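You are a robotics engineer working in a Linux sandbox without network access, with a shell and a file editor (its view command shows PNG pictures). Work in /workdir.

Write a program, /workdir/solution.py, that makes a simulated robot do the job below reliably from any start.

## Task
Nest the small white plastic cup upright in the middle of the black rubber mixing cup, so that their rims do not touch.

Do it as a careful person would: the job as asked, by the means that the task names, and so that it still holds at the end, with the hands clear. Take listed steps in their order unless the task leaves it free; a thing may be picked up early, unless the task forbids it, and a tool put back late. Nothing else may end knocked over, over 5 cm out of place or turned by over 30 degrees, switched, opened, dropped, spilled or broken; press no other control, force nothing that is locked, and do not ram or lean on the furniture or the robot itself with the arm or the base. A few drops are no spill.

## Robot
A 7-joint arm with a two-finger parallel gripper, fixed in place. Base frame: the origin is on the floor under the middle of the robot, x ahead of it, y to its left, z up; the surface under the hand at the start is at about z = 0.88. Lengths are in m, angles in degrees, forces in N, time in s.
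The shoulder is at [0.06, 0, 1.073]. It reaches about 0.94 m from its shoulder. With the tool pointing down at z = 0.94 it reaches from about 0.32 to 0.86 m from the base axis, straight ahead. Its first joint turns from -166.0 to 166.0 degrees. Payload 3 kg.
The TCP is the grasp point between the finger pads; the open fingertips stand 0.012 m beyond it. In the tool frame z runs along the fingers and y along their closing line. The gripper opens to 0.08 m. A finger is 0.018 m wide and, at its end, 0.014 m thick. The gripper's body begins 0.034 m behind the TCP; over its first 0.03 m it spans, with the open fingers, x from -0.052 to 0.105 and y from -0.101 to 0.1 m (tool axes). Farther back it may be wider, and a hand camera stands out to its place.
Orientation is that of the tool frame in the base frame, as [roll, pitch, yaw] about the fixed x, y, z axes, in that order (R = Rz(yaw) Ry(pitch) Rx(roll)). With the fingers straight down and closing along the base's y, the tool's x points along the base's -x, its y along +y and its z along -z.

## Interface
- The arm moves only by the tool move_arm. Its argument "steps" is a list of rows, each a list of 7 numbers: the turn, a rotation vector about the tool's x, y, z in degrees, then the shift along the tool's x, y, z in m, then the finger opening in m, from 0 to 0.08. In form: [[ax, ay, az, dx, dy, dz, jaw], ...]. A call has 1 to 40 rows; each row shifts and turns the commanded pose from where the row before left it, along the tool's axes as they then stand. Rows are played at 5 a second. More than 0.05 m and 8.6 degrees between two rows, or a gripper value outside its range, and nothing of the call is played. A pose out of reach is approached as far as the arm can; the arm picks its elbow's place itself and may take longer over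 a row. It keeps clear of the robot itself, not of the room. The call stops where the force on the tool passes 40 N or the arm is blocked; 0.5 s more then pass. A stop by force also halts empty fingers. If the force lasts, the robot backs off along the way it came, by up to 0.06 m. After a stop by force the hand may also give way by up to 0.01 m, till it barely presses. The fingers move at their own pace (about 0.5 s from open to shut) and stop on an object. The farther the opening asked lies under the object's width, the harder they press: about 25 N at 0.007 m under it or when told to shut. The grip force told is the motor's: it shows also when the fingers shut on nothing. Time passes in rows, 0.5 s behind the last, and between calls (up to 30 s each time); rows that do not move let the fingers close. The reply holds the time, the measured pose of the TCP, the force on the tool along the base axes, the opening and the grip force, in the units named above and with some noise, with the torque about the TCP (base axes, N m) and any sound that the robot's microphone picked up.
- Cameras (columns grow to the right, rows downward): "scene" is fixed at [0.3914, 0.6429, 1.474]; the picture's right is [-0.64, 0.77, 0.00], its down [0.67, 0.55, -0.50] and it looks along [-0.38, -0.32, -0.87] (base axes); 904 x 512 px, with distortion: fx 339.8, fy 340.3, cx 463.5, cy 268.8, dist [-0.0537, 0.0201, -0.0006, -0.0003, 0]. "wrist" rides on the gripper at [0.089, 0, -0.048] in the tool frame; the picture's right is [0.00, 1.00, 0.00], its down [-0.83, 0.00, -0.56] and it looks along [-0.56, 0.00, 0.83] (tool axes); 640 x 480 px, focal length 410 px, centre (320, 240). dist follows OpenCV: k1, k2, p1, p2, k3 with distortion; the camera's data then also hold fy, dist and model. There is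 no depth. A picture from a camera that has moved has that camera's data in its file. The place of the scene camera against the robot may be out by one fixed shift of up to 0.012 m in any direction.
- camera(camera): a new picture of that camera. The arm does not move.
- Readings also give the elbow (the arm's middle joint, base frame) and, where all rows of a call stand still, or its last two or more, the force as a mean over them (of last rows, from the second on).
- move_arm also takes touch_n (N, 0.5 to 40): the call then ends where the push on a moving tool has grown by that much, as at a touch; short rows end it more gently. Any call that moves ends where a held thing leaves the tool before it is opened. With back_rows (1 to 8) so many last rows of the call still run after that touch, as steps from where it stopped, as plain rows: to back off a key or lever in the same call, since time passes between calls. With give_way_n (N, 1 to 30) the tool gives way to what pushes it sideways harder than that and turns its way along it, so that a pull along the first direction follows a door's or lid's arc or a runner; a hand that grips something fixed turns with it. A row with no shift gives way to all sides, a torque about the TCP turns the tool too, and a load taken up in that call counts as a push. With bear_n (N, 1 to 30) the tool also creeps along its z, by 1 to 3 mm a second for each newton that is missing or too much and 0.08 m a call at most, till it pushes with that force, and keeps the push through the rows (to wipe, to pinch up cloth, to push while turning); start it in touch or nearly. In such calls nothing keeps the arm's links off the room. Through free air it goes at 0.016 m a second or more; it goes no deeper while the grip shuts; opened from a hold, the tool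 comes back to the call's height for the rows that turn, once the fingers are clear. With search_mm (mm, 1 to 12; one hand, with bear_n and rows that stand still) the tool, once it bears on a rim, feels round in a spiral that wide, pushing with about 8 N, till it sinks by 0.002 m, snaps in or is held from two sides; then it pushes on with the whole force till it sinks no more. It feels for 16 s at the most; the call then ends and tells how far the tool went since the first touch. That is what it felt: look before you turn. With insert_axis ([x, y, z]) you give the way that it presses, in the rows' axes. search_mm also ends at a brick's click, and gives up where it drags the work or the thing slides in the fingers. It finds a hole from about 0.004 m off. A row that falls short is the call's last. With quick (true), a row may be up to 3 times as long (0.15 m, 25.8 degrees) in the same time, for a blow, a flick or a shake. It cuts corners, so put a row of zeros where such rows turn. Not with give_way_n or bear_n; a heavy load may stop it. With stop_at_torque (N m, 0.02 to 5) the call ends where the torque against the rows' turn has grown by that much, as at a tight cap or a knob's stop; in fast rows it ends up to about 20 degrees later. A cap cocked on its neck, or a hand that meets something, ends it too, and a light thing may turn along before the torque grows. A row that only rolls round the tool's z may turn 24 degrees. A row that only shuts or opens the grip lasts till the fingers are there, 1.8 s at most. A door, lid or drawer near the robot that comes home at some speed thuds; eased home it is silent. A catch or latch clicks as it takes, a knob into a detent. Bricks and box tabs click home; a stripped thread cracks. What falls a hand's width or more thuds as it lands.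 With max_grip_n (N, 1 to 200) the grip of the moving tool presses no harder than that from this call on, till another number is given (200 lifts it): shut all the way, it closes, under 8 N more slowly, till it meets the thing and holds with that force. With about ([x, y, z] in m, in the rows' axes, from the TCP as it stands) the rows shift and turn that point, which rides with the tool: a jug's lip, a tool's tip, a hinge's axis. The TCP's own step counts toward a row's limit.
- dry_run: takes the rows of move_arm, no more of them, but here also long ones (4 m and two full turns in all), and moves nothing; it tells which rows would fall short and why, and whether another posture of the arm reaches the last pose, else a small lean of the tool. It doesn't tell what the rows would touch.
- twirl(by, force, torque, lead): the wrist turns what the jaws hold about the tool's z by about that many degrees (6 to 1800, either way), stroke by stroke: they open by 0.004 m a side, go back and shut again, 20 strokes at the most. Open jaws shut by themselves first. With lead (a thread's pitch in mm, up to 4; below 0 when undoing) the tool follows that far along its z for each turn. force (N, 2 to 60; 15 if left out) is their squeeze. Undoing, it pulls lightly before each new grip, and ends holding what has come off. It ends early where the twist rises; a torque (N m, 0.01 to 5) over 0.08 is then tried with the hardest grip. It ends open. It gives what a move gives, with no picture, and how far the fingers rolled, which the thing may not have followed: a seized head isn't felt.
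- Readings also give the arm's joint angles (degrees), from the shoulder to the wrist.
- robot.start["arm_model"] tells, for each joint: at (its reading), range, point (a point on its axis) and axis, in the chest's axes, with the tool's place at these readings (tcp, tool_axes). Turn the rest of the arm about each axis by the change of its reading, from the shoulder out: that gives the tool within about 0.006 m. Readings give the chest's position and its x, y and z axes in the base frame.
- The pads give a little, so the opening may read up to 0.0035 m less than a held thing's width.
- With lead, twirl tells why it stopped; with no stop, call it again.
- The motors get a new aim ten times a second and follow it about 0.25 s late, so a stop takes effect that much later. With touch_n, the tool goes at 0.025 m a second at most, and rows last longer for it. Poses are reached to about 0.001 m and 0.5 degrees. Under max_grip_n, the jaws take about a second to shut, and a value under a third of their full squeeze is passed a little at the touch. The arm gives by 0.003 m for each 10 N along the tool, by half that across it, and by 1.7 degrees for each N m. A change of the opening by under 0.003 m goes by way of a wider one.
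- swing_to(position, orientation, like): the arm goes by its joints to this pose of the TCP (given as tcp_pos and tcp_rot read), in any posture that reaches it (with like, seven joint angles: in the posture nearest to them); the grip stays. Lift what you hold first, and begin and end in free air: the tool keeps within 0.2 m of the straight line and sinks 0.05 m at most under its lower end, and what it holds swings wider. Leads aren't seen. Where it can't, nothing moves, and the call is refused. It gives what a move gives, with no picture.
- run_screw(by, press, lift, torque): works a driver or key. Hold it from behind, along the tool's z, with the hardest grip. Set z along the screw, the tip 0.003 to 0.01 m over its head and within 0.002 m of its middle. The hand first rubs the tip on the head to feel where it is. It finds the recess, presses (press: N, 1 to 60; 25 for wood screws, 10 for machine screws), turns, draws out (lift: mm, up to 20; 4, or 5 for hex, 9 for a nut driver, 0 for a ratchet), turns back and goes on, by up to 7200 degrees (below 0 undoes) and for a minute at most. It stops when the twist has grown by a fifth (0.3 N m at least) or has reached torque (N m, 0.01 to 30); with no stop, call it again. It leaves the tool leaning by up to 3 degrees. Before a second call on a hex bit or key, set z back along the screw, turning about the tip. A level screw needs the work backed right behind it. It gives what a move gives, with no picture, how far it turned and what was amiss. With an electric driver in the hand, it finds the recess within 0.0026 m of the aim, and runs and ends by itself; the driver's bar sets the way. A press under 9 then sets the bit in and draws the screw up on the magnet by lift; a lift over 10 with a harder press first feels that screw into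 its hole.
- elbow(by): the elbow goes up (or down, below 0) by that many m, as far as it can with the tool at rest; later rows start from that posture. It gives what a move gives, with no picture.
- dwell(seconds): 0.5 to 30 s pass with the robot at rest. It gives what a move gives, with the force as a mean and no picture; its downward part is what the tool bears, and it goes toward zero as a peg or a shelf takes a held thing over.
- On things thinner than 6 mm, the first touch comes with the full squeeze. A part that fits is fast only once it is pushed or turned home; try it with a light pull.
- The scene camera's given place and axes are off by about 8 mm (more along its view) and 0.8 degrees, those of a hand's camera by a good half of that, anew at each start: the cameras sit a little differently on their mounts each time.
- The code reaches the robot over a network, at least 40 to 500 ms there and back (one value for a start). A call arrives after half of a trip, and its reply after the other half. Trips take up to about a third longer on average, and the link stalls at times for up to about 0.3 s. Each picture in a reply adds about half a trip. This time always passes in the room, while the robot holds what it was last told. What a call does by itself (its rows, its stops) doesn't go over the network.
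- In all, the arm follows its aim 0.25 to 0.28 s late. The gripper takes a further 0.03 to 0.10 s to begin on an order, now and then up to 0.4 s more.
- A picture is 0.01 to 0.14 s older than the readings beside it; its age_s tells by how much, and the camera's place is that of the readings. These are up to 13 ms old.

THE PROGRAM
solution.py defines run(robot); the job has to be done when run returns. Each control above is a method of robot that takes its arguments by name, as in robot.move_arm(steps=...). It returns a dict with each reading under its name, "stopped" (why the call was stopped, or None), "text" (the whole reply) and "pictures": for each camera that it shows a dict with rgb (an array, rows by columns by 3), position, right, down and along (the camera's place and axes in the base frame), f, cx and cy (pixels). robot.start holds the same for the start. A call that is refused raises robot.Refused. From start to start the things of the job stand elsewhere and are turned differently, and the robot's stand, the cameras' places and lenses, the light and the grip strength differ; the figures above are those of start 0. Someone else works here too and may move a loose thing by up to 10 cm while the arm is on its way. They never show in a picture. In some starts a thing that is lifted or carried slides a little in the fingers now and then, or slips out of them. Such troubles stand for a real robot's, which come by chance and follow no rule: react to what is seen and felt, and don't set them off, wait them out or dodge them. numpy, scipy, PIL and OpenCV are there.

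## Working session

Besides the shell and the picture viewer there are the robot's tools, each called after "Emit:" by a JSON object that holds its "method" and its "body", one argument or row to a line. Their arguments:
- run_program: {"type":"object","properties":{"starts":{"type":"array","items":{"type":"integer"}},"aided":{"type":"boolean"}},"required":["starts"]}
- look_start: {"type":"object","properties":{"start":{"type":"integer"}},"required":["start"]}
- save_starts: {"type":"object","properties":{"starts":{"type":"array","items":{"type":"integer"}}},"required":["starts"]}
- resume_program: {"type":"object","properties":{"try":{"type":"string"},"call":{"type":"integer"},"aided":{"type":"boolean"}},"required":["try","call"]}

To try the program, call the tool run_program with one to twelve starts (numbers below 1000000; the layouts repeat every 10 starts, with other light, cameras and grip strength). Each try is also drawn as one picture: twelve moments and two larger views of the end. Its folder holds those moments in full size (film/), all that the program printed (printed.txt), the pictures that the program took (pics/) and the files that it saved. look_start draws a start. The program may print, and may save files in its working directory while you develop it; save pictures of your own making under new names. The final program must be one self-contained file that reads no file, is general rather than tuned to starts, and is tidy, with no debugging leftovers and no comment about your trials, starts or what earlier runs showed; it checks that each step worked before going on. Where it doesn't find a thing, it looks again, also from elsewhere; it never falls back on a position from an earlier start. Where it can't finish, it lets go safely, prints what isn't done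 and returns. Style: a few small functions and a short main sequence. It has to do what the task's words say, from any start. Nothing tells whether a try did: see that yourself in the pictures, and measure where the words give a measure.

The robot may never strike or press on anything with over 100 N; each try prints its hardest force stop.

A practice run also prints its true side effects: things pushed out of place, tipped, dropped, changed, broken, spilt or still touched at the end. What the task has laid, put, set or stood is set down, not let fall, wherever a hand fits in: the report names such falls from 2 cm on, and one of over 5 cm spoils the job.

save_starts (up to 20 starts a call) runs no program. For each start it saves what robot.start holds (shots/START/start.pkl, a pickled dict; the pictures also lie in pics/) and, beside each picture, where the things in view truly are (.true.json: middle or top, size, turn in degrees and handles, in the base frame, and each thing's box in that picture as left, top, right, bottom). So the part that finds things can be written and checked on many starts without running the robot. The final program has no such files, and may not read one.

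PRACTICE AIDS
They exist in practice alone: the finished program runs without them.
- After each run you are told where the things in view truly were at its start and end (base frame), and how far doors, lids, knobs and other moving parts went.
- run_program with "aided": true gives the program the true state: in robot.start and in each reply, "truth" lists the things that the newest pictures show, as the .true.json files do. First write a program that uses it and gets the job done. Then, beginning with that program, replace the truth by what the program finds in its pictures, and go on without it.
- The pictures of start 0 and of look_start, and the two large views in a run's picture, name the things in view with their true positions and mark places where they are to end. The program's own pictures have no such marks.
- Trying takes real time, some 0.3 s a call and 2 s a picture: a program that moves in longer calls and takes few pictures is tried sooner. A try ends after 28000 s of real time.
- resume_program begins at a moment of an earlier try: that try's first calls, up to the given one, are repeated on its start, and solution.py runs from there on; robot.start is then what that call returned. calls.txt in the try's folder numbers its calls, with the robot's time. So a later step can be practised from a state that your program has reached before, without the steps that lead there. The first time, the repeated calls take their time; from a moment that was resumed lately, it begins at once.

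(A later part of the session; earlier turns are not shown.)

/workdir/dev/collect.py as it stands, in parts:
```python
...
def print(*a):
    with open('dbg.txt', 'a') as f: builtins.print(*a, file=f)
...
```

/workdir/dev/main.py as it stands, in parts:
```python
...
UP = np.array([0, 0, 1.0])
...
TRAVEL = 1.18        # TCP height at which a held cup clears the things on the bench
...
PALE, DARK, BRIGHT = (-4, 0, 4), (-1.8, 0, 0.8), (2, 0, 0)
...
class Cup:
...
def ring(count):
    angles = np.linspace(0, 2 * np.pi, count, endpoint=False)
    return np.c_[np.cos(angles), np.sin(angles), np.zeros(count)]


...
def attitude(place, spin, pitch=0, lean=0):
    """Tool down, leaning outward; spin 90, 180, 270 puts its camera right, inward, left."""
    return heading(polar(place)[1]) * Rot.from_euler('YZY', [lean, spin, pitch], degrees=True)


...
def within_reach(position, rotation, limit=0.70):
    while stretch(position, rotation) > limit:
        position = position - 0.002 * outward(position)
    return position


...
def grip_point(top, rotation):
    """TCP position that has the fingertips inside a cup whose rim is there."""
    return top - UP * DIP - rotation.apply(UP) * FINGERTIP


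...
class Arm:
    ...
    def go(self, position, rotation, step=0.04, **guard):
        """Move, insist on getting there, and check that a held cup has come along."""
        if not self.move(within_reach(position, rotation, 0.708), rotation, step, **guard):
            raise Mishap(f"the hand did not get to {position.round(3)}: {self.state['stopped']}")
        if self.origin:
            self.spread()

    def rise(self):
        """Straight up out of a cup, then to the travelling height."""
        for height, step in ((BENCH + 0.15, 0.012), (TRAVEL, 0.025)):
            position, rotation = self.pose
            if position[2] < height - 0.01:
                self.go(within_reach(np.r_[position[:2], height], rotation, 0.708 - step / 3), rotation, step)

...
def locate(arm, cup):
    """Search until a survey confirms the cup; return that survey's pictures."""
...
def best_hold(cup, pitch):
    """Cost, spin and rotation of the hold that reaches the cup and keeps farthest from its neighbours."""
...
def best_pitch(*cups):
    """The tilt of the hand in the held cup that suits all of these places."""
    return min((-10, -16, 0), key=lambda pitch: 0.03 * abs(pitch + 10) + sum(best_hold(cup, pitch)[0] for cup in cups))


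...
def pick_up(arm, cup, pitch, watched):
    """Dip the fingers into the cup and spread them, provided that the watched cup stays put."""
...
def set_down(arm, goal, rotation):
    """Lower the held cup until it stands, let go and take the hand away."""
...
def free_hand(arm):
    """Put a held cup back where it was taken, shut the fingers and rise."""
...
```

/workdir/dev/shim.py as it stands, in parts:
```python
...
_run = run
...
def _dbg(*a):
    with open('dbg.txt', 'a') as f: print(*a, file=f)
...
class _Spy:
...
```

```bash
cd /workdir; cat > dev/inject2.py <<'E'

def _prelude(robot):
    global _spy
    _spy = _Spy(robot); arm = Arm(_spy)
    small = Cup('white cup', rim=0.037, foot=0.026, height=0.066, colour=PALE, tone=(4.1, 6))
    free_hand(arm); locate(arm, small)
    T = {(t['name'], tuple(t['centre'])): t for _, r, _ in _LOG for t in r['truth'] if t['name'] != 'plastic cup'}.values()
    def gap(p, t):
        s = np.array(t['size'][:2]) if 'sealant' not in t['name'] else np.array([.048, .232])
        q = abs(Rot.from_euler('z', -t.get('yaw', 0), degrees=True).apply(p - t['centre'])[:2]) - s / 2
        return np.linalg.norm(np.maximum(q, 0)) - (0.038 if t['centre'][2] > .89 else .03)
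    P = [small.top + d * s for d in np.arange(.04, .101, .01) for s in ring(48)]
    P = [p for p in P if min(gap(p, t) for t in T) > .012 and np.hypot(*p[:2]) < .865]
    mode = MODES[int(robot.start['pictures']['wrist']['rgb'].sum()) % len(MODES)]
    key = (lambda p: -np.hypot(*p[:2])) if mode == 'far' else (lambda p: min([gap(p, t) for t in T if mode in t['name']] + [1]))
    for p in sorted(P, key=key):
        there = replace(small, top=p); pitch = best_pitch(small, there); cost, spin, rotation = best_hold(there, pitch)
        if cost < 3: break
    print('prelude', mode, p.round(3), 'gap', round(key(p), 3), 'cost', round(cost, 2), 'best gap', round(min(map(key, P)), 3))
    try: pick_up(arm, small, pitch, small)
    except Mishap: print('prelude: moved'); free_hand(arm); return _spy.last
    goal = grip_point(p, rotation); arm.rise(); arm.go(within_reach(np.r_[goal[:2], TRAVEL], rotation), rotation)
    arm.go(goal + UP * .06, rotation, .005, touch_n=3); set_down(arm, goal, rotation)
    arm.go(np.array([.345, .385, 1.19]), attitude(np.array([.345, .385, 1.19]), 230))
    _dbg('PRELUDE END')
MODES = ['wall plug tub', 'wall plug tub', 'far', 'sealant', 'carton']
def run(robot):
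    try:
        _prelude(robot); _spy.start = _spy.last; _run(_spy)
    finally: _pk.dump(_LOG, open('log.pkl', 'wb'))
E
cat dev/main.py dev/shim.py dev/inject2.py > solution.py
```

```text
(no output)
```

Emit:
{"method": "run_program", "body": {
  "starts": [50,52,53,54,55,56,58,59,60,66],
  "aided": true
}}

```text
start 50: the program crashed; ended at 20 s after 14 calls; force stops 0; side effects: none; picture: runs/018_start50/film.png
truly, at the start (base frame, m): plastic cup middle [0.265, 0.7, 0.914], turned -90.0 degrees; rubber mixing cup middle [0.66, 0.176, 0.92], turned 81.0 degrees; spirit level middle [0.045, 0.62, 0.914], turned -87.0 degrees; cover cap bag middle [0.202, 0.389, 0.974]; hinge pack middle [0.197, 0.375, 0.921], turned -94.0 degrees; lid middle [0.342, 0.44, 1.08], turned -90.0 degrees; wall plug middle [0.19, 0.61, 0.885], turned -40.0 degrees; fittings carton middle [0.265, 0.37, 0.929], turned -94.0 degrees; hand wipe tub middle [0.342, 0.44, 0.982], turned -90.0 degrees
truly, at the end (base frame, m): plastic cup middle [0.265, 0.7, 0.914], turned -90.0 degrees; rubber mixing cup middle [0.66, 0.176, 0.92], turned 81.0 degrees; lid middle [0.342, 0.44, 1.08], turned -90.0 degrees; wall plug box middle [0.42, 0.646, 1.026], turned -140.0 degrees; wall plug middle [0.19, 0.61, 0.885], turned -40.0 degrees; hand wipe tub middle [0.342, 0.44, 0.982], turned -90.0 degrees; wall plug tub middle [0.43, 0.635, 0.942], turned -50.0 degrees; cover cap bag middle [0.202, 0.389, 0.974]; spirit level middle [0.045, 0.62, 0.914], turned -87.0 degrees; wall plug middle [0.361, 0.632, 0.887], turned 125.0 degrees; wall plug middle [0.376, 0.644, 0.887], turned 125.0 degrees; wall plug refill middle [0.459, 0.659, 0.936], turned -50.0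 degrees; hanger screw middle [0.19, 0.8, 0.884], turned 70.0 degrees; wall plug middle [0.388, 0.655, 0.887], turned -50.0 degrees; wall plug middle [0.401, 0.667, 0.887], turned 128.0 degrees; wall plug middle [0.415, 0.621, 0.887], turned -47.0 degrees
Traceback (most recent call last):
  File "solution.py", line 569, in run
    _prelude(robot); _spy.start = _spy.last; _run(_spy)
    ~~~~~~~~^^^^^^^
  File "solution.py", line 553, in _prelude
    P = [p for p in P if min(gap(p, t) for t in T) > .012 and np.hypot(*p[:2]) < .865]
                         ~~~^^^^^^^^^^^^^^^^^^^^^^
  File "solution.py", line 553, in <genexpr>
    P = [p for p in P if min(gap(p, t) for t in T) > .012 and np.hypot(*p[:2]) < .865]
                             ~~~^^^^^^
  File "solution.py", line 549, in gap
    s = np.array(t['size'][:2]) if 'sealant' not in t['name'] else np.array([.048, .232])
                 ~^^^^^^^^
KeyError: 'size'

start 52: the program crashed; ended at 20 s after 14 calls; force stops 0; side effects: none; picture: runs/018_start52/film.png
truly, at the start (base frame, m): plastic cup middle [0.315, 0.7, 0.914], turned -90.0 degrees; rubber mixing cup middle [0.633, 0.169, 0.92], turned -112.0 degrees; lid middle [0.392, 0.44, 1.08], turned -90.0 degrees; shelf pin bag middle [0.375, 0.292, 0.901]; hand wipe tub middle [0.392, 0.44, 0.982], turned -90.0 degrees; cover cap bag middle [0.252, 0.389, 0.974]; fittings carton middle [0.315, 0.37, 0.929], turned -94.0 degrees; plastic packer middle [0.54, 0.41, 0.883], turned -75.0 degrees; hinge pack middle [0.247, 0.375, 0.921], turned -94.0 degrees; board offcut middle [0.74, 0.41, 0.925], turned -50.0 degrees
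truly, at the end (base frame, m): plastic cup middle [0.315, 0.7, 0.914], turned -90.0 degrees; lid middle [0.392, 0.44, 1.08], turned -90.0 degrees; wall plug box middle [0.47, 0.646, 1.026], turned -140.0 degrees; wall plug middle [0.24, 0.61, 0.885], turned -40.0 degrees; hand wipe tub middle [0.392, 0.44, 0.982], turned -90.0 degrees; spirit level middle [0.095, 0.62, 0.914], turned -87.0 degrees; cover cap bag middle [0.252, 0.389, 0.974]; wall plug tub middle [0.48, 0.635, 0.942], turned -50.0 degrees; wall plug middle [0.426, 0.644, 0.887], turned 125.0 degrees; wall plug refill middle [0.509, 0.659, 0.936], turned -50.0 degrees; hanger screw middle [0.24, 0.8, 0.884], turned 70.0 degrees; wall plug middle [0.438, 0.655, 0.887], turned -50.0 degrees; wall plug middle [0.465, 0.621, 0.887], turned -47.0 degrees; sealant cartridge middle [0.365, 0.866, 0.903], turned 2.0 degrees; wall plug middle [0.477, 0.634, 0.887], turned -54.0 degrees; hinge pack middle [0.247, 0.375, 0.921], turned -94.0 degrees
Traceback (most recent call last):
  File "solution.py", line 569, in run
    _prelude(robot); _spy.start = _spy.last; _run(_spy)
    ~~~~~~~~^^^^^^^
  File "solution.py", line 553, in _prelude
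    P = [p for p in P if min(gap(p, t) for t in T) > .012 and np.hypot(*p[:2]) < .865]
                         ~~~^^^^^^^^^^^^^^^^^^^^^^
  File "solution.py", line 553, in <genexpr>
    P = [p for p in P if min(gap(p, t) for t in T) > .012 and np.hypot(*p[:2]) < .865]
                             ~~~^^^^^^
  File "solution.py", line 549, in gap
    s = np.array(t['size'][:2]) if 'sealant' not in t['name'] else np.array([.048, .232])
                 ~^^^^^^^^
KeyError: 'size'

start 53: the program crashed; ended at 22 s after 14 calls; force stops 0; side effects: none; picture: runs/018_start53/film.png
truly, at the start (base frame, m): plastic cup middle [0.253, 0.713, 0.914], turned 166.0 degrees; rubber mixing cup middle [0.734, 0.229, 0.92], turned 63.0 degrees; cover cap bag middle [0.252, 0.389, 0.974]; lid middle [0.392, 0.44, 1.08], turned -90.0 degrees; hinge pack middle [0.247, 0.375, 0.921], turned -94.0 degrees; hand wipe tub middle [0.392, 0.44, 0.982], turned -90.0 degrees; fittings carton middle [0.315, 0.37, 0.929], turned -94.0 degrees; spirit level middle [0.095, 0.62, 0.914], turned -87.0 degrees; wall plug middle [0.24, 0.61, 0.885], turned -40.0 degrees; shelf pin bag middle [0.375, 0.292, 0.901]; wall plug box middle [0.47, 0.646, 1.026], turned -140.0 degrees; wall plug middle [0.411, 0.632, 0.887], turned 125.0 degrees; wall plug middle [0.438, 0.6, 0.887], turned 128.0 degrees; wall plug middle [0.467, 0.568, 0.887], turned 131.0 degrees; wall plug middle [0.425, 0.644, 0.887], turned 125.0 degrees; wall plug middle [0.453, 0.611, 0.887], turned 136.0 degrees
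truly, at the end (base frame, m): plastic cup middle [0.253, 0.713, 0.914], turned 166.0 degrees; rubber mixing cup middle [0.734, 0.229, 0.92], turned 63.0 degrees; lid middle [0.392, 0.44, 1.08], turned -90.0 degrees; wall plug box middle [0.47, 0.646, 1.026], turned -140.0 degrees; spirit level middle [0.095, 0.62, 0.914], turned -87.0 degrees; wall plug middle [0.24, 0.61, 0.885], turned -40.0 degrees; cover cap bag middle [0.252, 0.389, 0.974]; hanger screw middle [0.24, 0.8, 0.884], turned 70.0 degrees; hand wipe tub middle [0.392, 0.44, 0.982], turned -90.0 degrees; wall plug middle [0.411, 0.632, 0.887], turned 125.0 degrees; wall plug middle [0.425, 0.644, 0.887], turned 125.0 degrees; wall plug tub middle [0.48, 0.635, 0.942], turned -50.0 degrees; wall plug middle [0.438, 0.655, 0.887], turned -50.0 degrees; sealant cartridge middle [0.365, 0.866, 0.903], turned 2.0 degrees; wall plug middle [0.438, 0.6, 0.887], turned 128.0 degrees; wall plug refill middle [0.509, 0.659, 0.936], turned -50.0 degrees
Traceback (most recent call last):
  File "solution.py", line 569, in run
    _prelude(robot); _spy.start = _spy.last; _run(_spy)
    ~~~~~~~~^^^^^^^
  File "solution.py", line 553, in _prelude
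    P = [p for p in P if min(gap(p, t) for t in T) > .012 and np.hypot(*p[:2]) < .865]
                         ~~~^^^^^^^^^^^^^^^^^^^^^^
  File "solution.py", line 553, in <genexpr>
    P = [p for p in P if min(gap(p, t) for t in T) > .012 and np.hypot(*p[:2]) < .865]
                             ~~~^^^^^^
  File "solution.py", line 549, in gap
    s = np.array(t['size'][:2]) if 'sealant' not in t['name'] else np.array([.048, .232])
                 ~^^^^^^^^
KeyError: 'size'

start 54: the program crashed; ended at 21 s after 14 calls; force stops 0; side effects: none; picture: runs/018_start54/film.png
truly, at the start (base frame, m): plastic cup middle [0.233, 0.697, 0.914], turned 173.0 degrees; rubber mixing cup middle [0.664, 0.127, 0.92], turned -91.0 degrees; lid middle [0.342, 0.44, 1.08], turned -90.0 degrees; hand wipe tub middle [0.342, 0.44, 0.982], turned -90.0 degrees; cover cap bag middle [0.202, 0.389, 0.974]; shelf pin bag middle [0.325, 0.292, 0.901]; fittings carton middle [0.265, 0.37, 0.929], turned -94.0 degrees; hinge pack middle [0.197, 0.375, 0.921], turned -94.0 degrees; plastic packer middle [0.49, 0.41, 0.883], turned -75.0 degrees; wall plug box middle [0.42, 0.646, 1.026], turned -140.0 degrees; hanger screw middle [0.55, 0.51, 0.884], turned 10.0 degrees; board offcut middle [0.69, 0.41, 0.925], turned -50.0 degrees
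truly, at the end (base frame, m): plastic cup middle [0.233, 0.697, 0.914], turned 173.0 degrees; rubber mixing cup middle [0.664, 0.127, 0.92], turned -91.0 degrees; lid middle [0.342, 0.44, 1.08], turned -90.0 degrees; wall plug box middle [0.42, 0.646, 1.026], turned -140.0 degrees; wall plug middle [0.19, 0.61, 0.885], turned -40.0 degrees; spirit level middle [0.045, 0.62, 0.914], turned -87.0 degrees; hand wipe tub middle [0.342, 0.44, 0.982], turned -90.0 degrees; cover cap bag middle [0.202, 0.389, 0.974]; hanger screw middle [0.19, 0.8, 0.884], turned 70.0 degrees; wall plug middle [0.361, 0.632, 0.887], turned 125.0 degrees; wall plug tub middle [0.43, 0.635, 0.942], turned -50.0 degrees; wall plug middle [0.375, 0.644, 0.887], turned 125.0 degrees; wall plug middle [0.388, 0.655, 0.887], turned -50.0 degrees; wall plug refill middle [0.459, 0.659, 0.936], turned -50.0 degrees; sealant cartridge middle [0.315, 0.866, 0.903], turned 2.0 degrees; hinge pack middle [0.197, 0.375, 0.921], turned -94.0 degrees
Traceback (most recent call last):
  File "solution.py", line 569, in run
    _prelude(robot); _spy.start = _spy.last; _run(_spy)
    ~~~~~~~~^^^^^^^
  File "solution.py", line 553, in _prelude
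    P = [p for p in P if min(gap(p, t) for t in T) > .012 and np.hypot(*p[:2]) < .865]
                         ~~~^^^^^^^^^^^^^^^^^^^^^^
  File "solution.py", line 553, in <genexpr>
    P = [p for p in P if min(gap(p, t) for t in T) > .012 and np.hypot(*p[:2]) < .865]
                             ~~~^^^^^^
  File "solution.py", line 549, in gap
    s = np.array(t['size'][:2]) if 'sealant' not in t['name'] else np.array([.048, .232])
                 ~^^^^^^^^
KeyError: 'size'

start 55: the program crashed; ended at 21 s after 14 calls; force stops 0; side effects: none; picture: runs/018_start55/film.png
truly, at the start (base frame, m): plastic cup middle [0.168, 0.759, 0.914], turned -82.0 degrees; rubber mixing cup middle [0.636, 0.245, 0.92], turned 54.0 degrees; lid middle [0.342, 0.49, 1.08], turned -90.0 degrees; cover cap bag middle [0.202, 0.439, 0.974]; hinge pack middle [0.197, 0.425, 0.921], turned -94.0 degrees; hand wipe tub middle [0.342, 0.49, 0.982], turned -90.0 degrees; fittings carton middle [0.265, 0.42, 0.929], turned -94.0 degrees; shelf pin bag middle [0.325, 0.342, 0.901]
truly, at the end (base frame, m): plastic cup middle [0.168, 0.759, 0.914], turned -82.0 degrees; rubber mixing cup middle [0.636, 0.245, 0.92], turned 54.0 degrees; lid middle [0.342, 0.49, 1.08], turned -90.0 degrees; spirit level middle [0.045, 0.67, 0.914], turned -87.0 degrees; wall plug box middle [0.42, 0.696, 1.026], turned -140.0 degrees; wall plug middle [0.19, 0.66, 0.885], turned -40.0 degrees; cover cap bag middle [0.202, 0.439, 0.974]; hanger screw middle [0.19, 0.85, 0.884], turned 70.0 degrees; hand wipe tub middle [0.342, 0.49, 0.982], turned -90.0 degrees; wall plug middle [0.361, 0.682, 0.887], turned 125.0 degrees; wall plug middle [0.376, 0.694, 0.887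], turned 125.0 degrees; hinge pack middle [0.197, 0.425, 0.921], turned -94.0 degrees; wall plug tub middle [0.43, 0.685, 0.942], turned -50.0 degrees; wall plug middle [0.388, 0.705, 0.887], turned -50.0 degrees; sealant cartridge middle [0.315, 0.916, 0.903], turned 2.0 degrees; wall plug middle [0.388, 0.65, 0.887], turned 128.0 degrees
Traceback (most recent call last):
  File "solution.py", line 569, in run
    _prelude(robot); _spy.start = _spy.last; _run(_spy)
    ~~~~~~~~^^^^^^^
  File "solution.py", line 553, in _prelude
    P = [p for p in P if min(gap(p, t) for t in T) > .012 and np.hypot(*p[:2]) < .865]
                         ~~~^^^^^^^^^^^^^^^^^^^^^^
  File "solution.py", line 553, in <genexpr>
    P = [p for p in P if min(gap(p, t) for t in T) > .012 and np.hypot(*p[:2]) < .865]
                             ~~~^^^^^^
  File "solution.py", line 549, in gap
    s = np.array(t['size'][:2]) if 'sealant' not in t['name'] else np.array([.048, .232])
                 ~^^^^^^^^
KeyError: 'size'

start 56: the program crashed; ended at 21 s after 14 calls; force stops 0; side effects: none; picture: runs/018_start56/film.png
truly, at the start (base frame, m): plastic cup middle [0.315, 0.75, 0.914], turned -90.0 degrees; rubber mixing cup middle [0.65, 0.255, 0.92], turned 146.0 degrees; lid middle [0.392, 0.49, 1.08], turned -90.0 degrees; cover cap bag middle [0.252, 0.439, 0.974]; hand wipe tub middle [0.392, 0.49, 0.982], turned -90.0 degrees; hinge pack middle [0.247, 0.425, 0.921], turned -94.0 degrees; fittings carton middle [0.315, 0.42, 0.929], turned -94.0 degrees; shelf pin bag middle [0.375, 0.342, 0.901]; plastic packer middle [0.54, 0.46, 0.883], turned -75.0 degrees
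truly, at the end (base frame, m): plastic cup middle [0.315, 0.75, 0.914], turned -90.0 degrees; rubber mixing cup middle [0.65, 0.255, 0.92], turned 146.0 degrees; lid middle [0.392, 0.49, 1.08], turned -90.0 degrees; wall plug box middle [0.47, 0.696, 1.026], turned -140.0 degrees; wall plug middle [0.24, 0.66, 0.885], turned -40.0 degrees; hand wipe tub middle [0.392, 0.49, 0.982], turned -90.0 degrees; spirit level middle [0.095, 0.67, 0.914], turned -87.0 degrees; cover cap bag middle [0.252, 0.439, 0.974]; wall plug tub middle [0.48, 0.685, 0.942], turned -50.0 degrees; wall plug middle [0.411, 0.682, 0.887], turned 125.0 degrees; wall plug middle [0.425, 0.694, 0.887], turned 125.0 degrees; hanger screw middle [0.24, 0.85, 0.884], turned 70.0 degrees; wall plug refill middle [0.509, 0.709, 0.936], turned -50.0 degrees; wall plug middle [0.438, 0.705, 0.887], turned -50.0 degrees; wall plug middle [0.465, 0.672, 0.887], turned -47.0 degrees; sealant cartridge middle [0.365, 0.916, 0.903], turned 2.0 degrees
Traceback (most recent call last):
  File "solution.py", line 569, in run
    _prelude(robot); _spy.start = _spy.last; _run(_spy)
    ~~~~~~~~^^^^^^^
  File "solution.py", line 553, in _prelude
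    P = [p for p in P if min(gap(p, t) for t in T) > .012 and np.hypot(*p[:2]) < .865]
                         ~~~^^^^^^^^^^^^^^^^^^^^^^
  File "solution.py", line 553, in <genexpr>
    P = [p for p in P if min(gap(p, t) for t in T) > .012 and np.hypot(*p[:2]) < .865]
                             ~~~^^^^^^
  File "solution.py", line 549, in gap
    s = np.array(t['size'][:2]) if 'sealant' not in t['name'] else np.array([.048, .232])
                 ~^^^^^^^^
KeyError: 'size'

start 58: the program crashed; ended at 21 s after 14 calls; force stops 0; side effects: none; picture: runs/018_start58/film.png
truly, at the start (base frame, m): plastic cup middle [0.201, 0.741, 0.914], turned -79.0 degrees; rubber mixing cup middle [0.82, 0.244, 0.92], turned -131.0 degrees; lid middle [0.292, 0.49, 1.08], turned -90.0 degrees; cover cap bag middle [0.152, 0.439, 0.974]; hand wipe tub middle [0.292, 0.49, 0.982], turned -90.0 degrees; hinge pack middle [0.147, 0.425, 0.921], turned -94.0 degrees; fittings carton middle [0.215, 0.42, 0.929], turned -94.0 degrees; wall plug box middle [0.37, 0.696, 1.026], turned -140.0 degrees; wall plug middle [0.14, 0.66, 0.885], turned -40.0 degrees; shelf pin bag middle [0.275, 0.342, 0.901]; spirit level middle [-0.005, 0.67, 0.914], turned -87.0 degrees; wall plug middle [0.338, 0.65, 0.887], turned 128.0 degrees; wall plug middle [0.311, 0.682, 0.887], turned 125.0 degrees; wall plug middle [0.367, 0.618, 0.887], turned 131.0 degrees; wall plug tub middle [0.38, 0.685, 0.942], turned -50.0 degrees; wall plug middle [0.353, 0.661, 0.887], turned 136.0 degrees
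truly, at the end (base frame, m): plastic cup middle [0.201, 0.741, 0.914], turned -79.0 degrees; rubber mixing cup middle [0.82, 0.244, 0.92], turned -131.0 degrees; lid middle [0.292, 0.49, 1.08], turned -90.0 degrees; wall plug box middle [0.37, 0.696, 1.026], turned -140.0 degrees; wall plug middle [0.14, 0.66, 0.885], turned -40.0 degrees; hand wipe tub middle [0.292, 0.49, 0.982], turned -90.0 degrees; cover cap bag middle [0.152, 0.439, 0.974]; spirit level middle [-0.005, 0.67, 0.914], turned -87.0 degrees; wall plug tub middle [0.38, 0.685, 0.942], turned -50.0 degrees; wall plug middle [0.311, 0.682, 0.887], turned 125.0 degrees; wall plug middle [0.325, 0.694, 0.887], turned 125.0 degrees; wall plug refill middle [0.409, 0.709, 0.936], turned -50.0 degrees; hanger screw middle [0.14, 0.85, 0.884], turned 70.0 degrees; wall plug middle [0.338, 0.705, 0.887], turned -50.0 degrees; wall plug middle [0.338, 0.65, 0.887], turned 128.0 degrees; wall plug middle [0.353, 0.661, 0.887], turned 136.0 degrees
Traceback (most recent call last):
  File "solution.py", line 569, in run
    _prelude(robot); _spy.start = _spy.last; _run(_spy)
    ~~~~~~~~^^^^^^^
  File "solution.py", line 553, in _prelude
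    P = [p for p in P if min(gap(p, t) for t in T) > .012 and np.hypot(*p[:2]) < .865]
                         ~~~^^^^^^^^^^^^^^^^^^^^^^
  File "solution.py", line 553, in <genexpr>
    P = [p for p in P if min(gap(p, t) for t in T) > .012 and np.hypot(*p[:2]) < .865]
                             ~~~^^^^^^
  File "solution.py", line 549, in gap
    s = np.array(t['size'][:2]) if 'sealant' not in t['name'] else np.array([.048, .232])
                 ~^^^^^^^^
KeyError: 'size'

start 59: the program crashed; ended at 19 s after 14 calls; force stops 0; side effects: none; picture: runs/018_start59/film.png
truly, at the start (base frame, m): plastic cup middle [0.666, 0.308, 0.914], turned 119.0 degrees; rubber mixing cup middle [0.547, -0.206, 0.92], turned -110.0 degrees; lid middle [0.553, 0.069, 1.08], turned -135.0 degrees; shelf pin bag middle [0.437, -0.024, 0.901]; hand wipe tub middle [0.553, 0.069, 0.982], turned -135.0 degrees; fittings carton middle [0.449, 0.074, 0.929], turned -139.0 degrees; plastic packer middle [0.636, -0.056, 0.883], turned -120.0 degrees; cover cap bag middle [0.418, 0.133, 0.974]; hinge pack middle [0.404, 0.126, 0.921], turned -139.0 degrees; board offcut middle [0.778, -0.198, 0.925], turned -95.0 degrees; board offcut middle [0.778, -0.198, 0.907], turned -51.0 degrees; board offcut middle [0.778, -0.198, 0.889], turned -67.0 degrees
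truly, at the end (base frame, m): plastic cup middle [0.666, 0.308, 0.914], turned 119.0 degrees; rubber mixing cup middle [0.547, -0.206, 0.92], turned -110.0 degrees; lid middle [0.553, 0.069, 1.08], turned -135.0 degrees; wall plug box middle [0.754, 0.16, 1.026], turned 175.0 degrees; wall plug middle [0.566, 0.297, 0.885], turned -85.0 degrees; hand wipe tub middle [0.553, 0.069, 0.982], turned -135.0 degrees; cover cap bag middle [0.418, 0.133, 0.974]; spirit level middle [0.47, 0.407, 0.914], turned -132.0 degrees; wall plug tub middle [0.753, 0.145, 0.942], turned -95.0 degrees; wall plug middle [0.702, 0.191, 0.887], turned 80.0 degrees; wall plug middle [0.721, 0.19, 0.887], turned 80.0 degrees; hanger screw middle [0.7, 0.431, 0.884], turned 25.0 degrees; wall plug refill middle [0.791, 0.142, 0.936], turned -95.0 degrees; wall plug middle [0.738, 0.189, 0.887], turned -95.0 degrees; wall plug middle [0.698, 0.15, 0.887], turned 83.0 degrees; wall plug middle [0.717, 0.147, 0.887], turned 91.0 degrees
Traceback (most recent call last):
  File "solution.py", line 569, in run
    _prelude(robot); _spy.start = _spy.last; _run(_spy)
    ~~~~~~~~^^^^^^^
  File "solution.py", line 553, in _prelude
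    P = [p for p in P if min(gap(p, t) for t in T) > .012 and np.hypot(*p[:2]) < .865]
                         ~~~^^^^^^^^^^^^^^^^^^^^^^
  File "solution.py", line 553, in <genexpr>
    P = [p for p in P if min(gap(p, t) for t in T) > .012 and np.hypot(*p[:2]) < .865]
                             ~~~^^^^^^
  File "solution.py", line 549, in gap
    s = np.array(t['size'][:2]) if 'sealant' not in t['name'] else np.array([.048, .232])
                 ~^^^^^^^^
KeyError: 'size'

start 60: the program crashed; ended at 21 s after 14 calls; force stops 0; side effects: none; picture: runs/018_start60/film.png
truly, at the start (base frame, m): plastic cup middle [0.265, 0.7, 0.914], turned -90.0 degrees; rubber mixing cup middle [0.66, 0.176, 0.92], turned 81.0 degrees; cover cap bag middle [0.202, 0.389, 0.974]; lid middle [0.342, 0.44, 1.08], turned -90.0 degrees; hinge pack middle [0.197, 0.375, 0.921], turned -94.0 degrees; hand wipe tub middle [0.342, 0.44, 0.982], turned -90.0 degrees; fittings carton middle [0.265, 0.37, 0.929], turned -94.0 degrees; spirit level middle [0.045, 0.62, 0.914], turned -87.0 degrees; wall plug middle [0.19, 0.61, 0.885], turned -40.0 degrees; shelf pin bag middle [0.325, 0.292, 0.901]; wall plug box middle [0.42, 0.646, 1.026], turned -140.0 degrees; wall plug middle [0.361, 0.632, 0.887], turned 125.0 degrees; wall plug middle [0.388, 0.6, 0.887], turned 128.0 degrees; wall plug middle [0.417, 0.568, 0.887], turned 131.0 degrees; wall plug middle [0.376, 0.644, 0.887], turned 125.0 degrees
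truly, at the end (base frame, m): plastic cup middle [0.265, 0.7, 0.914], turned -90.0 degrees; rubber mixing cup middle [0.66, 0.176, 0.92], turned 81.0 degrees; lid middle [0.342, 0.44, 1.08], turned -90.0 degrees; wall plug box middle [0.42, 0.646, 1.026], turned -140.0 degrees; wall plug middle [0.19, 0.61, 0.885], turned -40.0 degrees; hand wipe tub middle [0.342, 0.44, 0.982], turned -90.0 degrees; cover cap bag middle [0.202, 0.389, 0.974]; wall plug tub middle [0.43, 0.635, 0.942], turned -50.0 degrees; spirit level middle [0.045, 0.62, 0.914], turned -87.0 degrees; wall plug middle [0.361, 0.632, 0.887], turned 125.0 degrees; wall plug middle [0.376, 0.644, 0.887], turned 125.0 degrees; wall plug refill middle [0.459, 0.659, 0.936], turned -50.0 degrees; hanger screw middle [0.19, 0.8, 0.884], turned 70.0 degrees; wall plug middle [0.388, 0.655, 0.887], turned -50.0 degrees; wall plug middle [0.401, 0.667, 0.887], turned 128.0 degrees; wall plug middle [0.415, 0.621, 0.887], turned -47.0 degrees
Traceback (most recent call last):
  File "solution.py", line 569, in run
    _prelude(robot); _spy.start = _spy.last; _run(_spy)
    ~~~~~~~~^^^^^^^
  File "solution.py", line 553, in _prelude
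    P = [p for p in P if min(gap(p, t) for t in T) > .012 and np.hypot(*p[:2]) < .865]
                         ~~~^^^^^^^^^^^^^^^^^^^^^^
  File "solution.py", line 553, in <genexpr>
    P = [p for p in P if min(gap(p, t) for t in T) > .012 and np.hypot(*p[:2]) < .865]
                             ~~~^^^^^^
  File "solution.py", line 549, in gap
    s = np.array(t['size'][:2]) if 'sealant' not in t['name'] else np.array([.048, .232])
                 ~^^^^^^^^
KeyError: 'size'

start 66: the program crashed; ended at 21 s after 14 calls; force stops 0; side effects: none; picture: runs/018_start66/film.png
truly, at the start (base frame, m): plastic cup middle [0.315, 0.75, 0.914], turned -90.0 degrees; rubber mixing cup middle [0.65, 0.255, 0.92], turned 146.0 degrees; lid middle [0.392, 0.49, 1.08], turned -90.0 degrees; shelf pin bag middle [0.375, 0.342, 0.901]; cover cap bag middle [0.252, 0.439, 0.974]; hand wipe tub middle [0.392, 0.49, 0.982], turned -90.0 degrees; fittings carton middle [0.315, 0.42, 0.929], turned -94.0 degrees; hinge pack middle [0.247, 0.425, 0.921], turned -94.0 degrees
truly, at the end (base frame, m): plastic cup middle [0.315, 0.75, 0.914], turned -90.0 degrees; rubber mixing cup middle [0.65, 0.255, 0.92], turned 146.0 degrees; lid middle [0.392, 0.49, 1.08], turned -90.0 degrees; wall plug box middle [0.47, 0.696, 1.026], turned -140.0 degrees; wall plug middle [0.24, 0.66, 0.885], turned -40.0 degrees; hand wipe tub middle [0.392, 0.49, 0.982], turned -90.0 degrees; spirit level middle [0.095, 0.67, 0.914], turned -87.0 degrees; cover cap bag middle [0.252, 0.439, 0.974]; wall plug tub middle [0.48, 0.685, 0.942], turned -50.0 degrees; wall plug middle [0.411, 0.682, 0.887], turned 125.0 degrees; wall plug middle [0.426, 0.694, 0.887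], turned 125.0 degrees; wall plug refill middle [0.509, 0.709, 0.936], turned -50.0 degrees; hanger screw middle [0.24, 0.85, 0.884], turned 70.0 degrees; wall plug middle [0.438, 0.705, 0.887], turned -50.0 degrees; wall plug middle [0.465, 0.671, 0.887], turned -47.0 degrees; sealant cartridge middle [0.365, 0.916, 0.903], turned 2.0 degrees
Traceback (most recent call last):
  File "solution.py", line 569, in run
    _prelude(robot); _spy.start = _spy.last; _run(_spy)
    ~~~~~~~~^^^^^^^
  File "solution.py", line 553, in _prelude
    P = [p for p in P if min(gap(p, t) for t in T) > .012 and np.hypot(*p[:2]) < .865]
                         ~~~^^^^^^^^^^^^^^^^^^^^^^
  File "solution.py", line 553, in <genexpr>
    P = [p for p in P if min(gap(p, t) for t in T) > .012 and np.hypot(*p[:2]) < .865]
                             ~~~^^^^^^
  File "solution.py", line 549, in gap
    s = np.array(t['size'][:2]) if 'sealant' not in t['name'] else np.array([.048, .232])
                 ~^^^^^^^^
KeyError: 'size'
```

```bash
cd /workdir; sed -i "s/if t\['name'\] != 'plastic cup'}/if t['name'] != 'plastic cup' and 'size' in t}/" dev/inject2.py; cat dev/main.py dev/shim.py dev/inject2.py > solution.py
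cat > /tmp/replay.py <<'E'
import sys,pickle,runpy,os,numpy as np
os.chdir('/tmp')
for d in sys.argv[1:]:
    G={};exec(open('/workdir/solution.py').read(),G)
    L=pickle.load(open('/workdir/'+d+'/log.pkl','rb'))
    class Stop(Exception): pass
    class R:
        Refused=KeyError;i=0
        start={**L[0][2],'pictures':L[1][1]['pictures']}
        def move_arm(s,**k):
            if s.i>=len(L): raise Stop
            return L[s.i][2]
        def camera(s,**k):
            s.i+=1;return L[s.i-1][1]
    try: G['run'](R())
    except Stop: pass
E
cat dev/main.py > /dev/null; OMP_NUM_THREADS=1 python - <<'E'
import subprocess
print(subprocess.run("sed -i 's/^    G={};/    import types;m=types.ModuleType(\"S\");sys.modules[\"S\"]=m;G=m.__dict__;/' /tmp/replay.py; python /tmp/replay.py runs/018_start5{0,2,3,4,5,6,8,9} runs/018_start6{0,6} 2>&1 | tail -20",shell=True,executable='bash',capture_output=True,text=True).stdout)
E
```

```text
prelude wall plug tub [0.272 0.66  0.946] gap 0.014 cost 0.46 best gap 0.012
prelude sealant [0.295 0.746 0.946] gap 0.012 cost 0.02 best gap 0.012
prelude wall plug tub [0.341 0.689 0.945] gap 0.016 cost 0.82 best gap 0.016
prelude far [0.234 0.778 0.944] gap -0.812 cost 0.04 best gap -0.812
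prelude carton [0.117 0.673 0.945] gap 0.041 cost 1.63 best gap 0.041
prelude sealant [0.295 0.784 0.945] gap 0.014 cost 0.82 best gap 0.012
prelude far [0.188 0.841 0.946] gap -0.862 cost 0.46 best gap -0.862
prelude wall plug tub [0.694 0.281 0.946] gap 0.015 cost 1.94 best gap 0.013
prelude wall plug tub [0.271 0.66  0.945] gap 0.014 cost 0.48 best gap 0.013
prelude wall plug tub [0.32  0.711 0.944] gap 0.015 cost 0.63 best gap 0.013
```

Emit:
{"method": "run_program", "body": {
  "starts": [50,52,53,55,56,58,59,66],
  "aided": true
}}

```text
start 50: the program ran to its end; ended at 177 s after 88 calls; force stops 0; side effects: none; picture: runs/019_start50/film.png
truly, at the start (base frame, m): plastic cup middle [0.265, 0.7, 0.914], turned -90.0 degrees; rubber mixing cup middle [0.66, 0.176, 0.92], turned 81.0 degrees; spirit level middle [0.045, 0.62, 0.914], turned -87.0 degrees; cover cap bag middle [0.202, 0.389, 0.974]; hinge pack middle [0.197, 0.375, 0.921], turned -94.0 degrees; lid middle [0.342, 0.44, 1.08], turned -90.0 degrees; wall plug middle [0.19, 0.61, 0.885], turned -40.0 degrees; fittings carton middle [0.265, 0.37, 0.929], turned -94.0 degrees; hand wipe tub middle [0.342, 0.44, 0.982], turned -90.0 degrees
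truly, at the end (base frame, m): plastic cup middle [0.661, 0.175, 0.918], turned -52.0 degrees; rubber mixing cup middle [0.66, 0.176, 0.92], turned 81.0 degrees; lid middle [0.342, 0.44, 1.08], turned -90.0 degrees; board offcut middle [0.69, 0.41, 0.925], turned -50.0 degrees; board offcut middle [0.69, 0.41, 0.907], turned -6.0 degrees; board offcut middle [0.69, 0.41, 0.889], turned -22.0 degrees; plastic packer middle [0.49, 0.41, 0.883], turned -75.0 degrees
truly, parts that move: sander battery release key turns from 0 (shut) to 12 (open) degrees: -0 at the start, -0 to -0 on the way, -0 at the end; sander switch slides from 0 (shut) to 14 (open) mm: 0 at the start, 0 to 0 on the way, 0 at the end; drill driver chuck turns from 0 (shut) to 360 (open) degrees: -0 at the start, -0 to -0 on the way, -0 at the end
prelude carton [0.259 0.641 0.946] gap 0.066 cost 2.78 best gap 0.027
prelude: moved
Done: the cups are nested, 1.6 mm off centre.

start 52: the program ran to its end; ended at 177 s after 90 calls; force stops 0; side effects: none; picture: runs/019_start52/film.png
truly, at the start (base frame, m): plastic cup middle [0.315, 0.7, 0.914], turned -90.0 degrees; rubber mixing cup middle [0.633, 0.169, 0.92], turned -112.0 degrees; lid middle [0.392, 0.44, 1.08], turned -90.0 degrees; shelf pin bag middle [0.375, 0.292, 0.901]; hand wipe tub middle [0.392, 0.44, 0.982], turned -90.0 degrees; cover cap bag middle [0.252, 0.389, 0.974]; fittings carton middle [0.315, 0.37, 0.929], turned -94.0 degrees; plastic packer middle [0.54, 0.41, 0.883], turned -75.0 degrees; hinge pack middle [0.247, 0.375, 0.921], turned -94.0 degrees; board offcut middle [0.74, 0.41, 0.925], turned -50.0 degrees
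truly, at the end (base frame, m): plastic cup middle [0.632, 0.169, 0.918], turned 20.0 degrees; rubber mixing cup middle [0.633, 0.169, 0.92], turned -112.0 degrees; lid middle [0.392, 0.44, 1.08], turned -90.0 degrees; shelf pin bag middle [0.375, 0.292, 0.901]; hand wipe tub middle [0.392, 0.44, 0.982], turned -90.0 degrees; plastic packer middle [0.54, 0.41, 0.883], turned -75.0 degrees; board offcut middle [0.74, 0.41, 0.925], turned -50.0 degrees
truly, parts that move: sander battery release key turns from 0 (shut) to 12 (open) degrees: -0 at the start, -0 to -0 on the way, -0 at the end
prelude wall plug tub [0.321 0.65  0.946] gap 0.012 cost 1.49 best gap 0.012
prelude: moved
Done: the cups are nested, 1.0 mm off centre.

start 53: the program ran to its end; ended at 629 s after 291 calls; force stops 0; side effects: none; picture: runs/019_start53/film.png
truly, at the start (base frame, m): plastic cup middle [0.253, 0.713, 0.914], turned 166.0 degrees; rubber mixing cup middle [0.734, 0.229, 0.92], turned 63.0 degrees; cover cap bag middle [0.252, 0.389, 0.974]; lid middle [0.392, 0.44, 1.08], turned -90.0 degrees; hinge pack middle [0.247, 0.375, 0.921], turned -94.0 degrees; hand wipe tub middle [0.392, 0.44, 0.982], turned -90.0 degrees; fittings carton middle [0.315, 0.37, 0.929], turned -94.0 degrees; spirit level middle [0.095, 0.62, 0.914], turned -87.0 degrees; wall plug middle [0.24, 0.61, 0.885], turned -40.0 degrees; shelf pin bag middle [0.375, 0.292, 0.901]; wall plug box middle [0.47, 0.646, 1.026], turned -140.0 degrees; wall plug middle [0.411, 0.632, 0.887], turned 125.0 degrees; wall plug middle [0.438, 0.6, 0.887], turned 128.0 degrees; wall plug middle [0.467, 0.568, 0.887], turned 131.0 degrees; wall plug middle [0.425, 0.644, 0.887],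 turned 125.0 degrees; wall plug middle [0.453, 0.611, 0.887], turned 136.0 degrees
truly, at the end (base frame, m): plastic cup middle [0.292, 0.805, 0.914], turned -150.0 degrees; rubber mixing cup middle [0.734, 0.229, 0.92], turned 63.0 degrees; board offcut middle [0.74, 0.41, 0.925], turned -50.0 degrees; lid middle [0.392, 0.44, 1.08], turned -90.0 degrees; board offcut middle [0.74, 0.41, 0.907], turned -6.0 degrees; board offcut middle [0.74, 0.41, 0.889], turned -22.0 degrees; sander battery middle [0.977, 0.401, 1.023], turned -78.0 degrees; sander switch middle [0.984, 0.335, 0.985], slid to 0.0 (shut 0.0, open 0.014); plastic packer middle [0.54, 0.41, 0.883], turned -75.0 degrees; sander battery release key middle [0.964, 0.462, 1.023], turned to -0.0 degrees (shut 0.0, open 12.0); hand wipe tub middle [0.392, 0.44, 0.982], turned -90.0 degrees
truly, parts that move: sander battery release key turns from 0 (shut) to 12 (open) degrees: -0 at the start, -0 to -0 on the way, -0 at the end; drill driver chuck turns from 0 (shut) to 360 (open) degrees: -0 at the start, -0 to -0 on the way, -0 at the end; sander switch slides from 0 (shut) to 14 (open) mm: 0 at the start, 0 to 0 on the way, 0 at the end
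prelude far [0.292 0.805 0.945] gap -0.856 cost 0.08 best gap -0.856
Trouble: the white cup is not where it was, or something is in the way.
Trouble: the white cup is not where it was, or something is in the way.
Trouble: the white cup is not where it was, or something is in the way.
Trouble: the white cup is not where it was, or something is in the way.
Trouble: the white cup is not where it was, or something is in the way.
Trouble: the white cup is not where it was, or something is in the way.
Trouble: the white cup is not where it was, or something is in the way.
Not done: the white cup does not stand in the middle of the black one.

start 55: the program ran to its end; ended at 180 s after 90 calls; force stops 0; side effects: none; picture: runs/019_start55/film.png
truly, at the start (base frame, m): plastic cup middle [0.168, 0.759, 0.914], turned -82.0 degrees; rubber mixing cup middle [0.636, 0.245, 0.92], turned 54.0 degrees; lid middle [0.342, 0.49, 1.08], turned -90.0 degrees; cover cap bag middle [0.202, 0.439, 0.974]; hinge pack middle [0.197, 0.425, 0.921], turned -94.0 degrees; hand wipe tub middle [0.342, 0.49, 0.982], turned -90.0 degrees; fittings carton middle [0.265, 0.42, 0.929], turned -94.0 degrees; shelf pin bag middle [0.325, 0.342, 0.901]
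truly, at the end (base frame, m): plastic cup middle [0.635, 0.245, 0.918], turned -50.0 degrees; rubber mixing cup middle [0.636, 0.245, 0.92], turned 54.0 degrees; lid middle [0.342, 0.49, 1.08], turned -90.0 degrees; board offcut middle [0.69, 0.46, 0.925], turned -50.0 degrees; board offcut middle [0.69, 0.46, 0.907], turned -6.0 degrees; plastic packer middle [0.49, 0.46, 0.883], turned -75.0 degrees; shelf pin bag middle [0.325, 0.342, 0.901]; hand wipe tub middle [0.342, 0.49, 0.982], turned -90.0 degrees; board offcut middle [0.69, 0.46, 0.889], turned -22.0 degrees
truly, parts that move: sander battery release key turns from 0 (shut) to 12 (open) degrees: -0 at the start, -0 to -0 on the way, -0 at the end; sander switch slides from 0 (shut) to 14 (open) mm: 0 at the start, 0 to 0 on the way, 0 at the end; drill driver chuck turns from 0 (shut) to 360 (open) degrees: -0 at the start, -0 to -0 on the way, -0 at the end
prelude sealant [0.244 0.78  0.944] gap 0.016 cost 0.03 best gap 0.016
prelude: moved
Done: the cups are nested, 0.8 mm off centre.

start 56: the program ran to its end; ended at 209 s after 101 calls; force stops 0; side effects: none; picture: runs/019_start56/film.png
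truly, at the start (base frame, m): plastic cup middle [0.315, 0.75, 0.914], turned -90.0 degrees; rubber mixing cup middle [0.65, 0.255, 0.92], turned 146.0 degrees; lid middle [0.392, 0.49, 1.08], turned -90.0 degrees; cover cap bag middle [0.252, 0.439, 0.974]; hand wipe tub middle [0.392, 0.49, 0.982], turned -90.0 degrees; hinge pack middle [0.247, 0.425, 0.921], turned -94.0 degrees; fittings carton middle [0.315, 0.42, 0.929], turned -94.0 degrees; shelf pin bag middle [0.375, 0.342, 0.901]; plastic packer middle [0.54, 0.46, 0.883], turned -75.0 degrees
truly, at the end (base frame, m): plastic cup middle [0.652, 0.256, 0.918], turned -153.0 degrees; rubber mixing cup middle [0.65, 0.255, 0.92], turned 146.0 degrees; lid middle [0.392, 0.49, 1.08], turned -90.0 degrees; hand wipe tub middle [0.392, 0.49, 0.982], turned -90.0 degrees; board offcut middle [0.74, 0.46, 0.925], turned -50.0 degrees; shelf pin bag middle [0.375, 0.342, 0.901]; plastic packer middle [0.54, 0.46, 0.883], turned -75.0 degrees; board offcut middle [0.74, 0.46, 0.907], turned -6.0 degrees; board offcut middle [0.74, 0.46, 0.889], turned -22.0 degrees
truly, parts that move: drill driver chuck turns from 0 (shut) to 360 (open) degrees: -0 at the start, -0 to -0 on the way, -0 at the end; sander switch slides from 0 (shut) to 14 (open) mm: 0 at the start, 0 to 0 on the way, 0 at the end
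prelude wall plug tub [0.32  0.71  0.945] gap 0.015 cost 0.59 best gap 0.014
Done: the cups are nested, 2.0 mm off centre.

start 58: the program ran to its end; ended at 202 s after 100 calls; force stops 0; side effects: none; picture: runs/019_start58/film.png
truly, at the start (base frame, m): plastic cup middle [0.201, 0.741, 0.914], turned -79.0 degrees; rubber mixing cup middle [0.82, 0.244, 0.92], turned -131.0 degrees; lid middle [0.292, 0.49, 1.08], turned -90.0 degrees; cover cap bag middle [0.152, 0.439, 0.974]; hand wipe tub middle [0.292, 0.49, 0.982], turned -90.0 degrees; hinge pack middle [0.147, 0.425, 0.921], turned -94.0 degrees; fittings carton middle [0.215, 0.42, 0.929], turned -94.0 degrees; wall plug box middle [0.37, 0.696, 1.026], turned -140.0 degrees; wall plug middle [0.14, 0.66, 0.885], turned -40.0 degrees; shelf pin bag middle [0.275, 0.342, 0.901]; spirit level middle [-0.005, 0.67, 0.914], turned -87.0 degrees; wall plug middle [0.338, 0.65, 0.887], turned 128.0 degrees; wall plug middle [0.311, 0.682, 0.887], turned 125.0 degrees; wall plug middle [0.367, 0.618, 0.887], turned 131.0 degrees; wall plug tub middle [0.38, 0.685, 0.942], turned -50.0 degrees; wall plug middle [0.353, 0.661, 0.887], turned 136.0 degrees
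truly, at the end (base frame, m): plastic cup middle [0.818, 0.246, 0.918], turned -95.0 degrees; rubber mixing cup middle [0.82, 0.244, 0.92], turned -131.0 degrees; sander switch middle [0.884, 0.385, 0.985], slid to 0.0 (shut 0.0, open 0.014); sander battery middle [0.877, 0.451, 1.023], turned -78.0 degrees; sander battery release key middle [0.864, 0.512, 1.023], turned to -0.0 degrees (shut 0.0, open 12.0); board offcut middle [0.64, 0.46, 0.925], turned -50.0 degrees; orbital sander middle [0.873, 0.47, 0.939], turned -78.0 degrees; board offcut middle [0.64, 0.46, 0.907], turned -6.0 degrees; board offcut middle [0.64, 0.46, 0.889], turned -22.0 degrees; velour sanding sheet middle [0.875, 0.46, 0.88], turned -78.0 degrees
truly, parts that move: sander battery release key turns from 0 (shut) to 12 (open) degrees: -0 at the start, -0 to -0 on the way, -0 at the end; sander switch slides from 0 (shut) to 14 (open) mm: 0 at the start, 0 to 0 on the way, 0 at the end
prelude wall plug tub [0.221 0.695 0.945] gap 0.012 cost 2.41 best gap 0.012
Done: the cups are nested, 2.7 mm off centre.

start 59: the program ran to its end; ended at 296 s after 143 calls; force stops 0; side effects: none; picture: runs/019_start59/film.png
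truly, at the start (base frame, m): plastic cup middle [0.666, 0.308, 0.914], turned 119.0 degrees; rubber mixing cup middle [0.547, -0.206, 0.92], turned -110.0 degrees; lid middle [0.553, 0.069, 1.08], turned -135.0 degrees; shelf pin bag middle [0.437, -0.024, 0.901]; hand wipe tub middle [0.553, 0.069, 0.982], turned -135.0 degrees; fittings carton middle [0.449, 0.074, 0.929], turned -139.0 degrees; plastic packer middle [0.636, -0.056, 0.883], turned -120.0 degrees; cover cap bag middle [0.418, 0.133, 0.974]; hinge pack middle [0.404, 0.126, 0.921], turned -139.0 degrees; board offcut middle [0.778, -0.198, 0.925], turned -95.0 degrees; board offcut middle [0.778, -0.198, 0.907], turned -51.0 degrees; board offcut middle [0.778, -0.198, 0.889], turned -67.0 degrees
truly, at the end (base frame, m): plastic cup middle [0.548, -0.206, 0.918], turned 21.0 degrees; rubber mixing cup middle [0.547, -0.206, 0.92], turned -110.0 degrees; lid middle [0.553, 0.069, 1.08], turned -135.0 degrees; hand wipe tub middle [0.553, 0.069, 0.982], turned -135.0 degrees; shelf pin bag middle [0.437, -0.024, 0.901]; plastic packer middle [0.636, -0.056, 0.883], turned -120.0 degrees; cover cap bag middle [0.418, 0.133, 0.974]; fittings carton middle [0.449, 0.074, 0.929], turned -139.0 degrees; board offcut middle [0.778, -0.198, 0.925], turned -95.0 degrees; board offcut middle [0.778, -0.198, 0.907], turned -51.0 degrees; hinge pack middle [0.404, 0.126, 0.921], turned -139.0 degrees
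truly, parts that move: drill driver chuck turns from 0 (shut) to 360 (open) degrees: -0 at the start, -0 to -0 on the way, -0 at the end
prelude sealant [0.696 0.349 0.946] gap 0.012 cost 0.0 best gap 0.012
Trouble: the white cup is not where it was, or something is in the way.
Done: the cups are nested, 1.2 mm off centre.

start 66: the program ran to its end; ended at 627 s after 310 calls; force stops 0; side effects: none; picture: runs/019_start66/film.png
truly, at the start (base frame, m): plastic cup middle [0.315, 0.75, 0.914], turned -90.0 degrees; rubber mixing cup middle [0.65, 0.255, 0.92], turned 146.0 degrees; lid middle [0.392, 0.49, 1.08], turned -90.0 degrees; shelf pin bag middle [0.375, 0.342, 0.901]; cover cap bag middle [0.252, 0.439, 0.974]; hand wipe tub middle [0.392, 0.49, 0.982], turned -90.0 degrees; fittings carton middle [0.315, 0.42, 0.929], turned -94.0 degrees; hinge pack middle [0.247, 0.425, 0.921], turned -94.0 degrees
truly, at the end (base frame, m): plastic cup middle [0.29, 0.816, 0.914], turned -43.0 degrees; rubber mixing cup middle [0.65, 0.255, 0.92], turned 146.0 degrees; lid middle [0.392, 0.49, 1.08], turned -90.0 degrees; hand wipe tub middle [0.392, 0.49, 0.982], turned -90.0 degrees; shelf pin bag middle [0.375, 0.342, 0.901]; board offcut middle [0.74, 0.46, 0.925], turned -50.0 degrees; board offcut middle [0.74, 0.46, 0.907], turned -6.0 degrees; board offcut middle [0.74, 0.46, 0.889], turned -22.0 degrees
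truly, parts that move: sander switch slides from 0 (shut) to 14 (open) mm: 0 at the start, 0 to 0 on the way, 0 at the end
prelude far [0.288 0.815 0.945] gap -0.865 cost 0.64 best gap -0.865
Trouble: the white cup is not where it was, or something is in the way.
Trouble: the white cup is not where it was, or something is in the way.
Trouble: the white cup is not where it was, or something is in the way.
Trouble: the white cup is not where it was, or something is in the way.
Trouble: the white cup is not where it was, or something is in the way.
Trouble: the white cup is not where it was, or something is in the way.
Trouble: the white cup is not where it was, or something is in the way.
Not done: the white cup does not stand in the middle of the black one.
```

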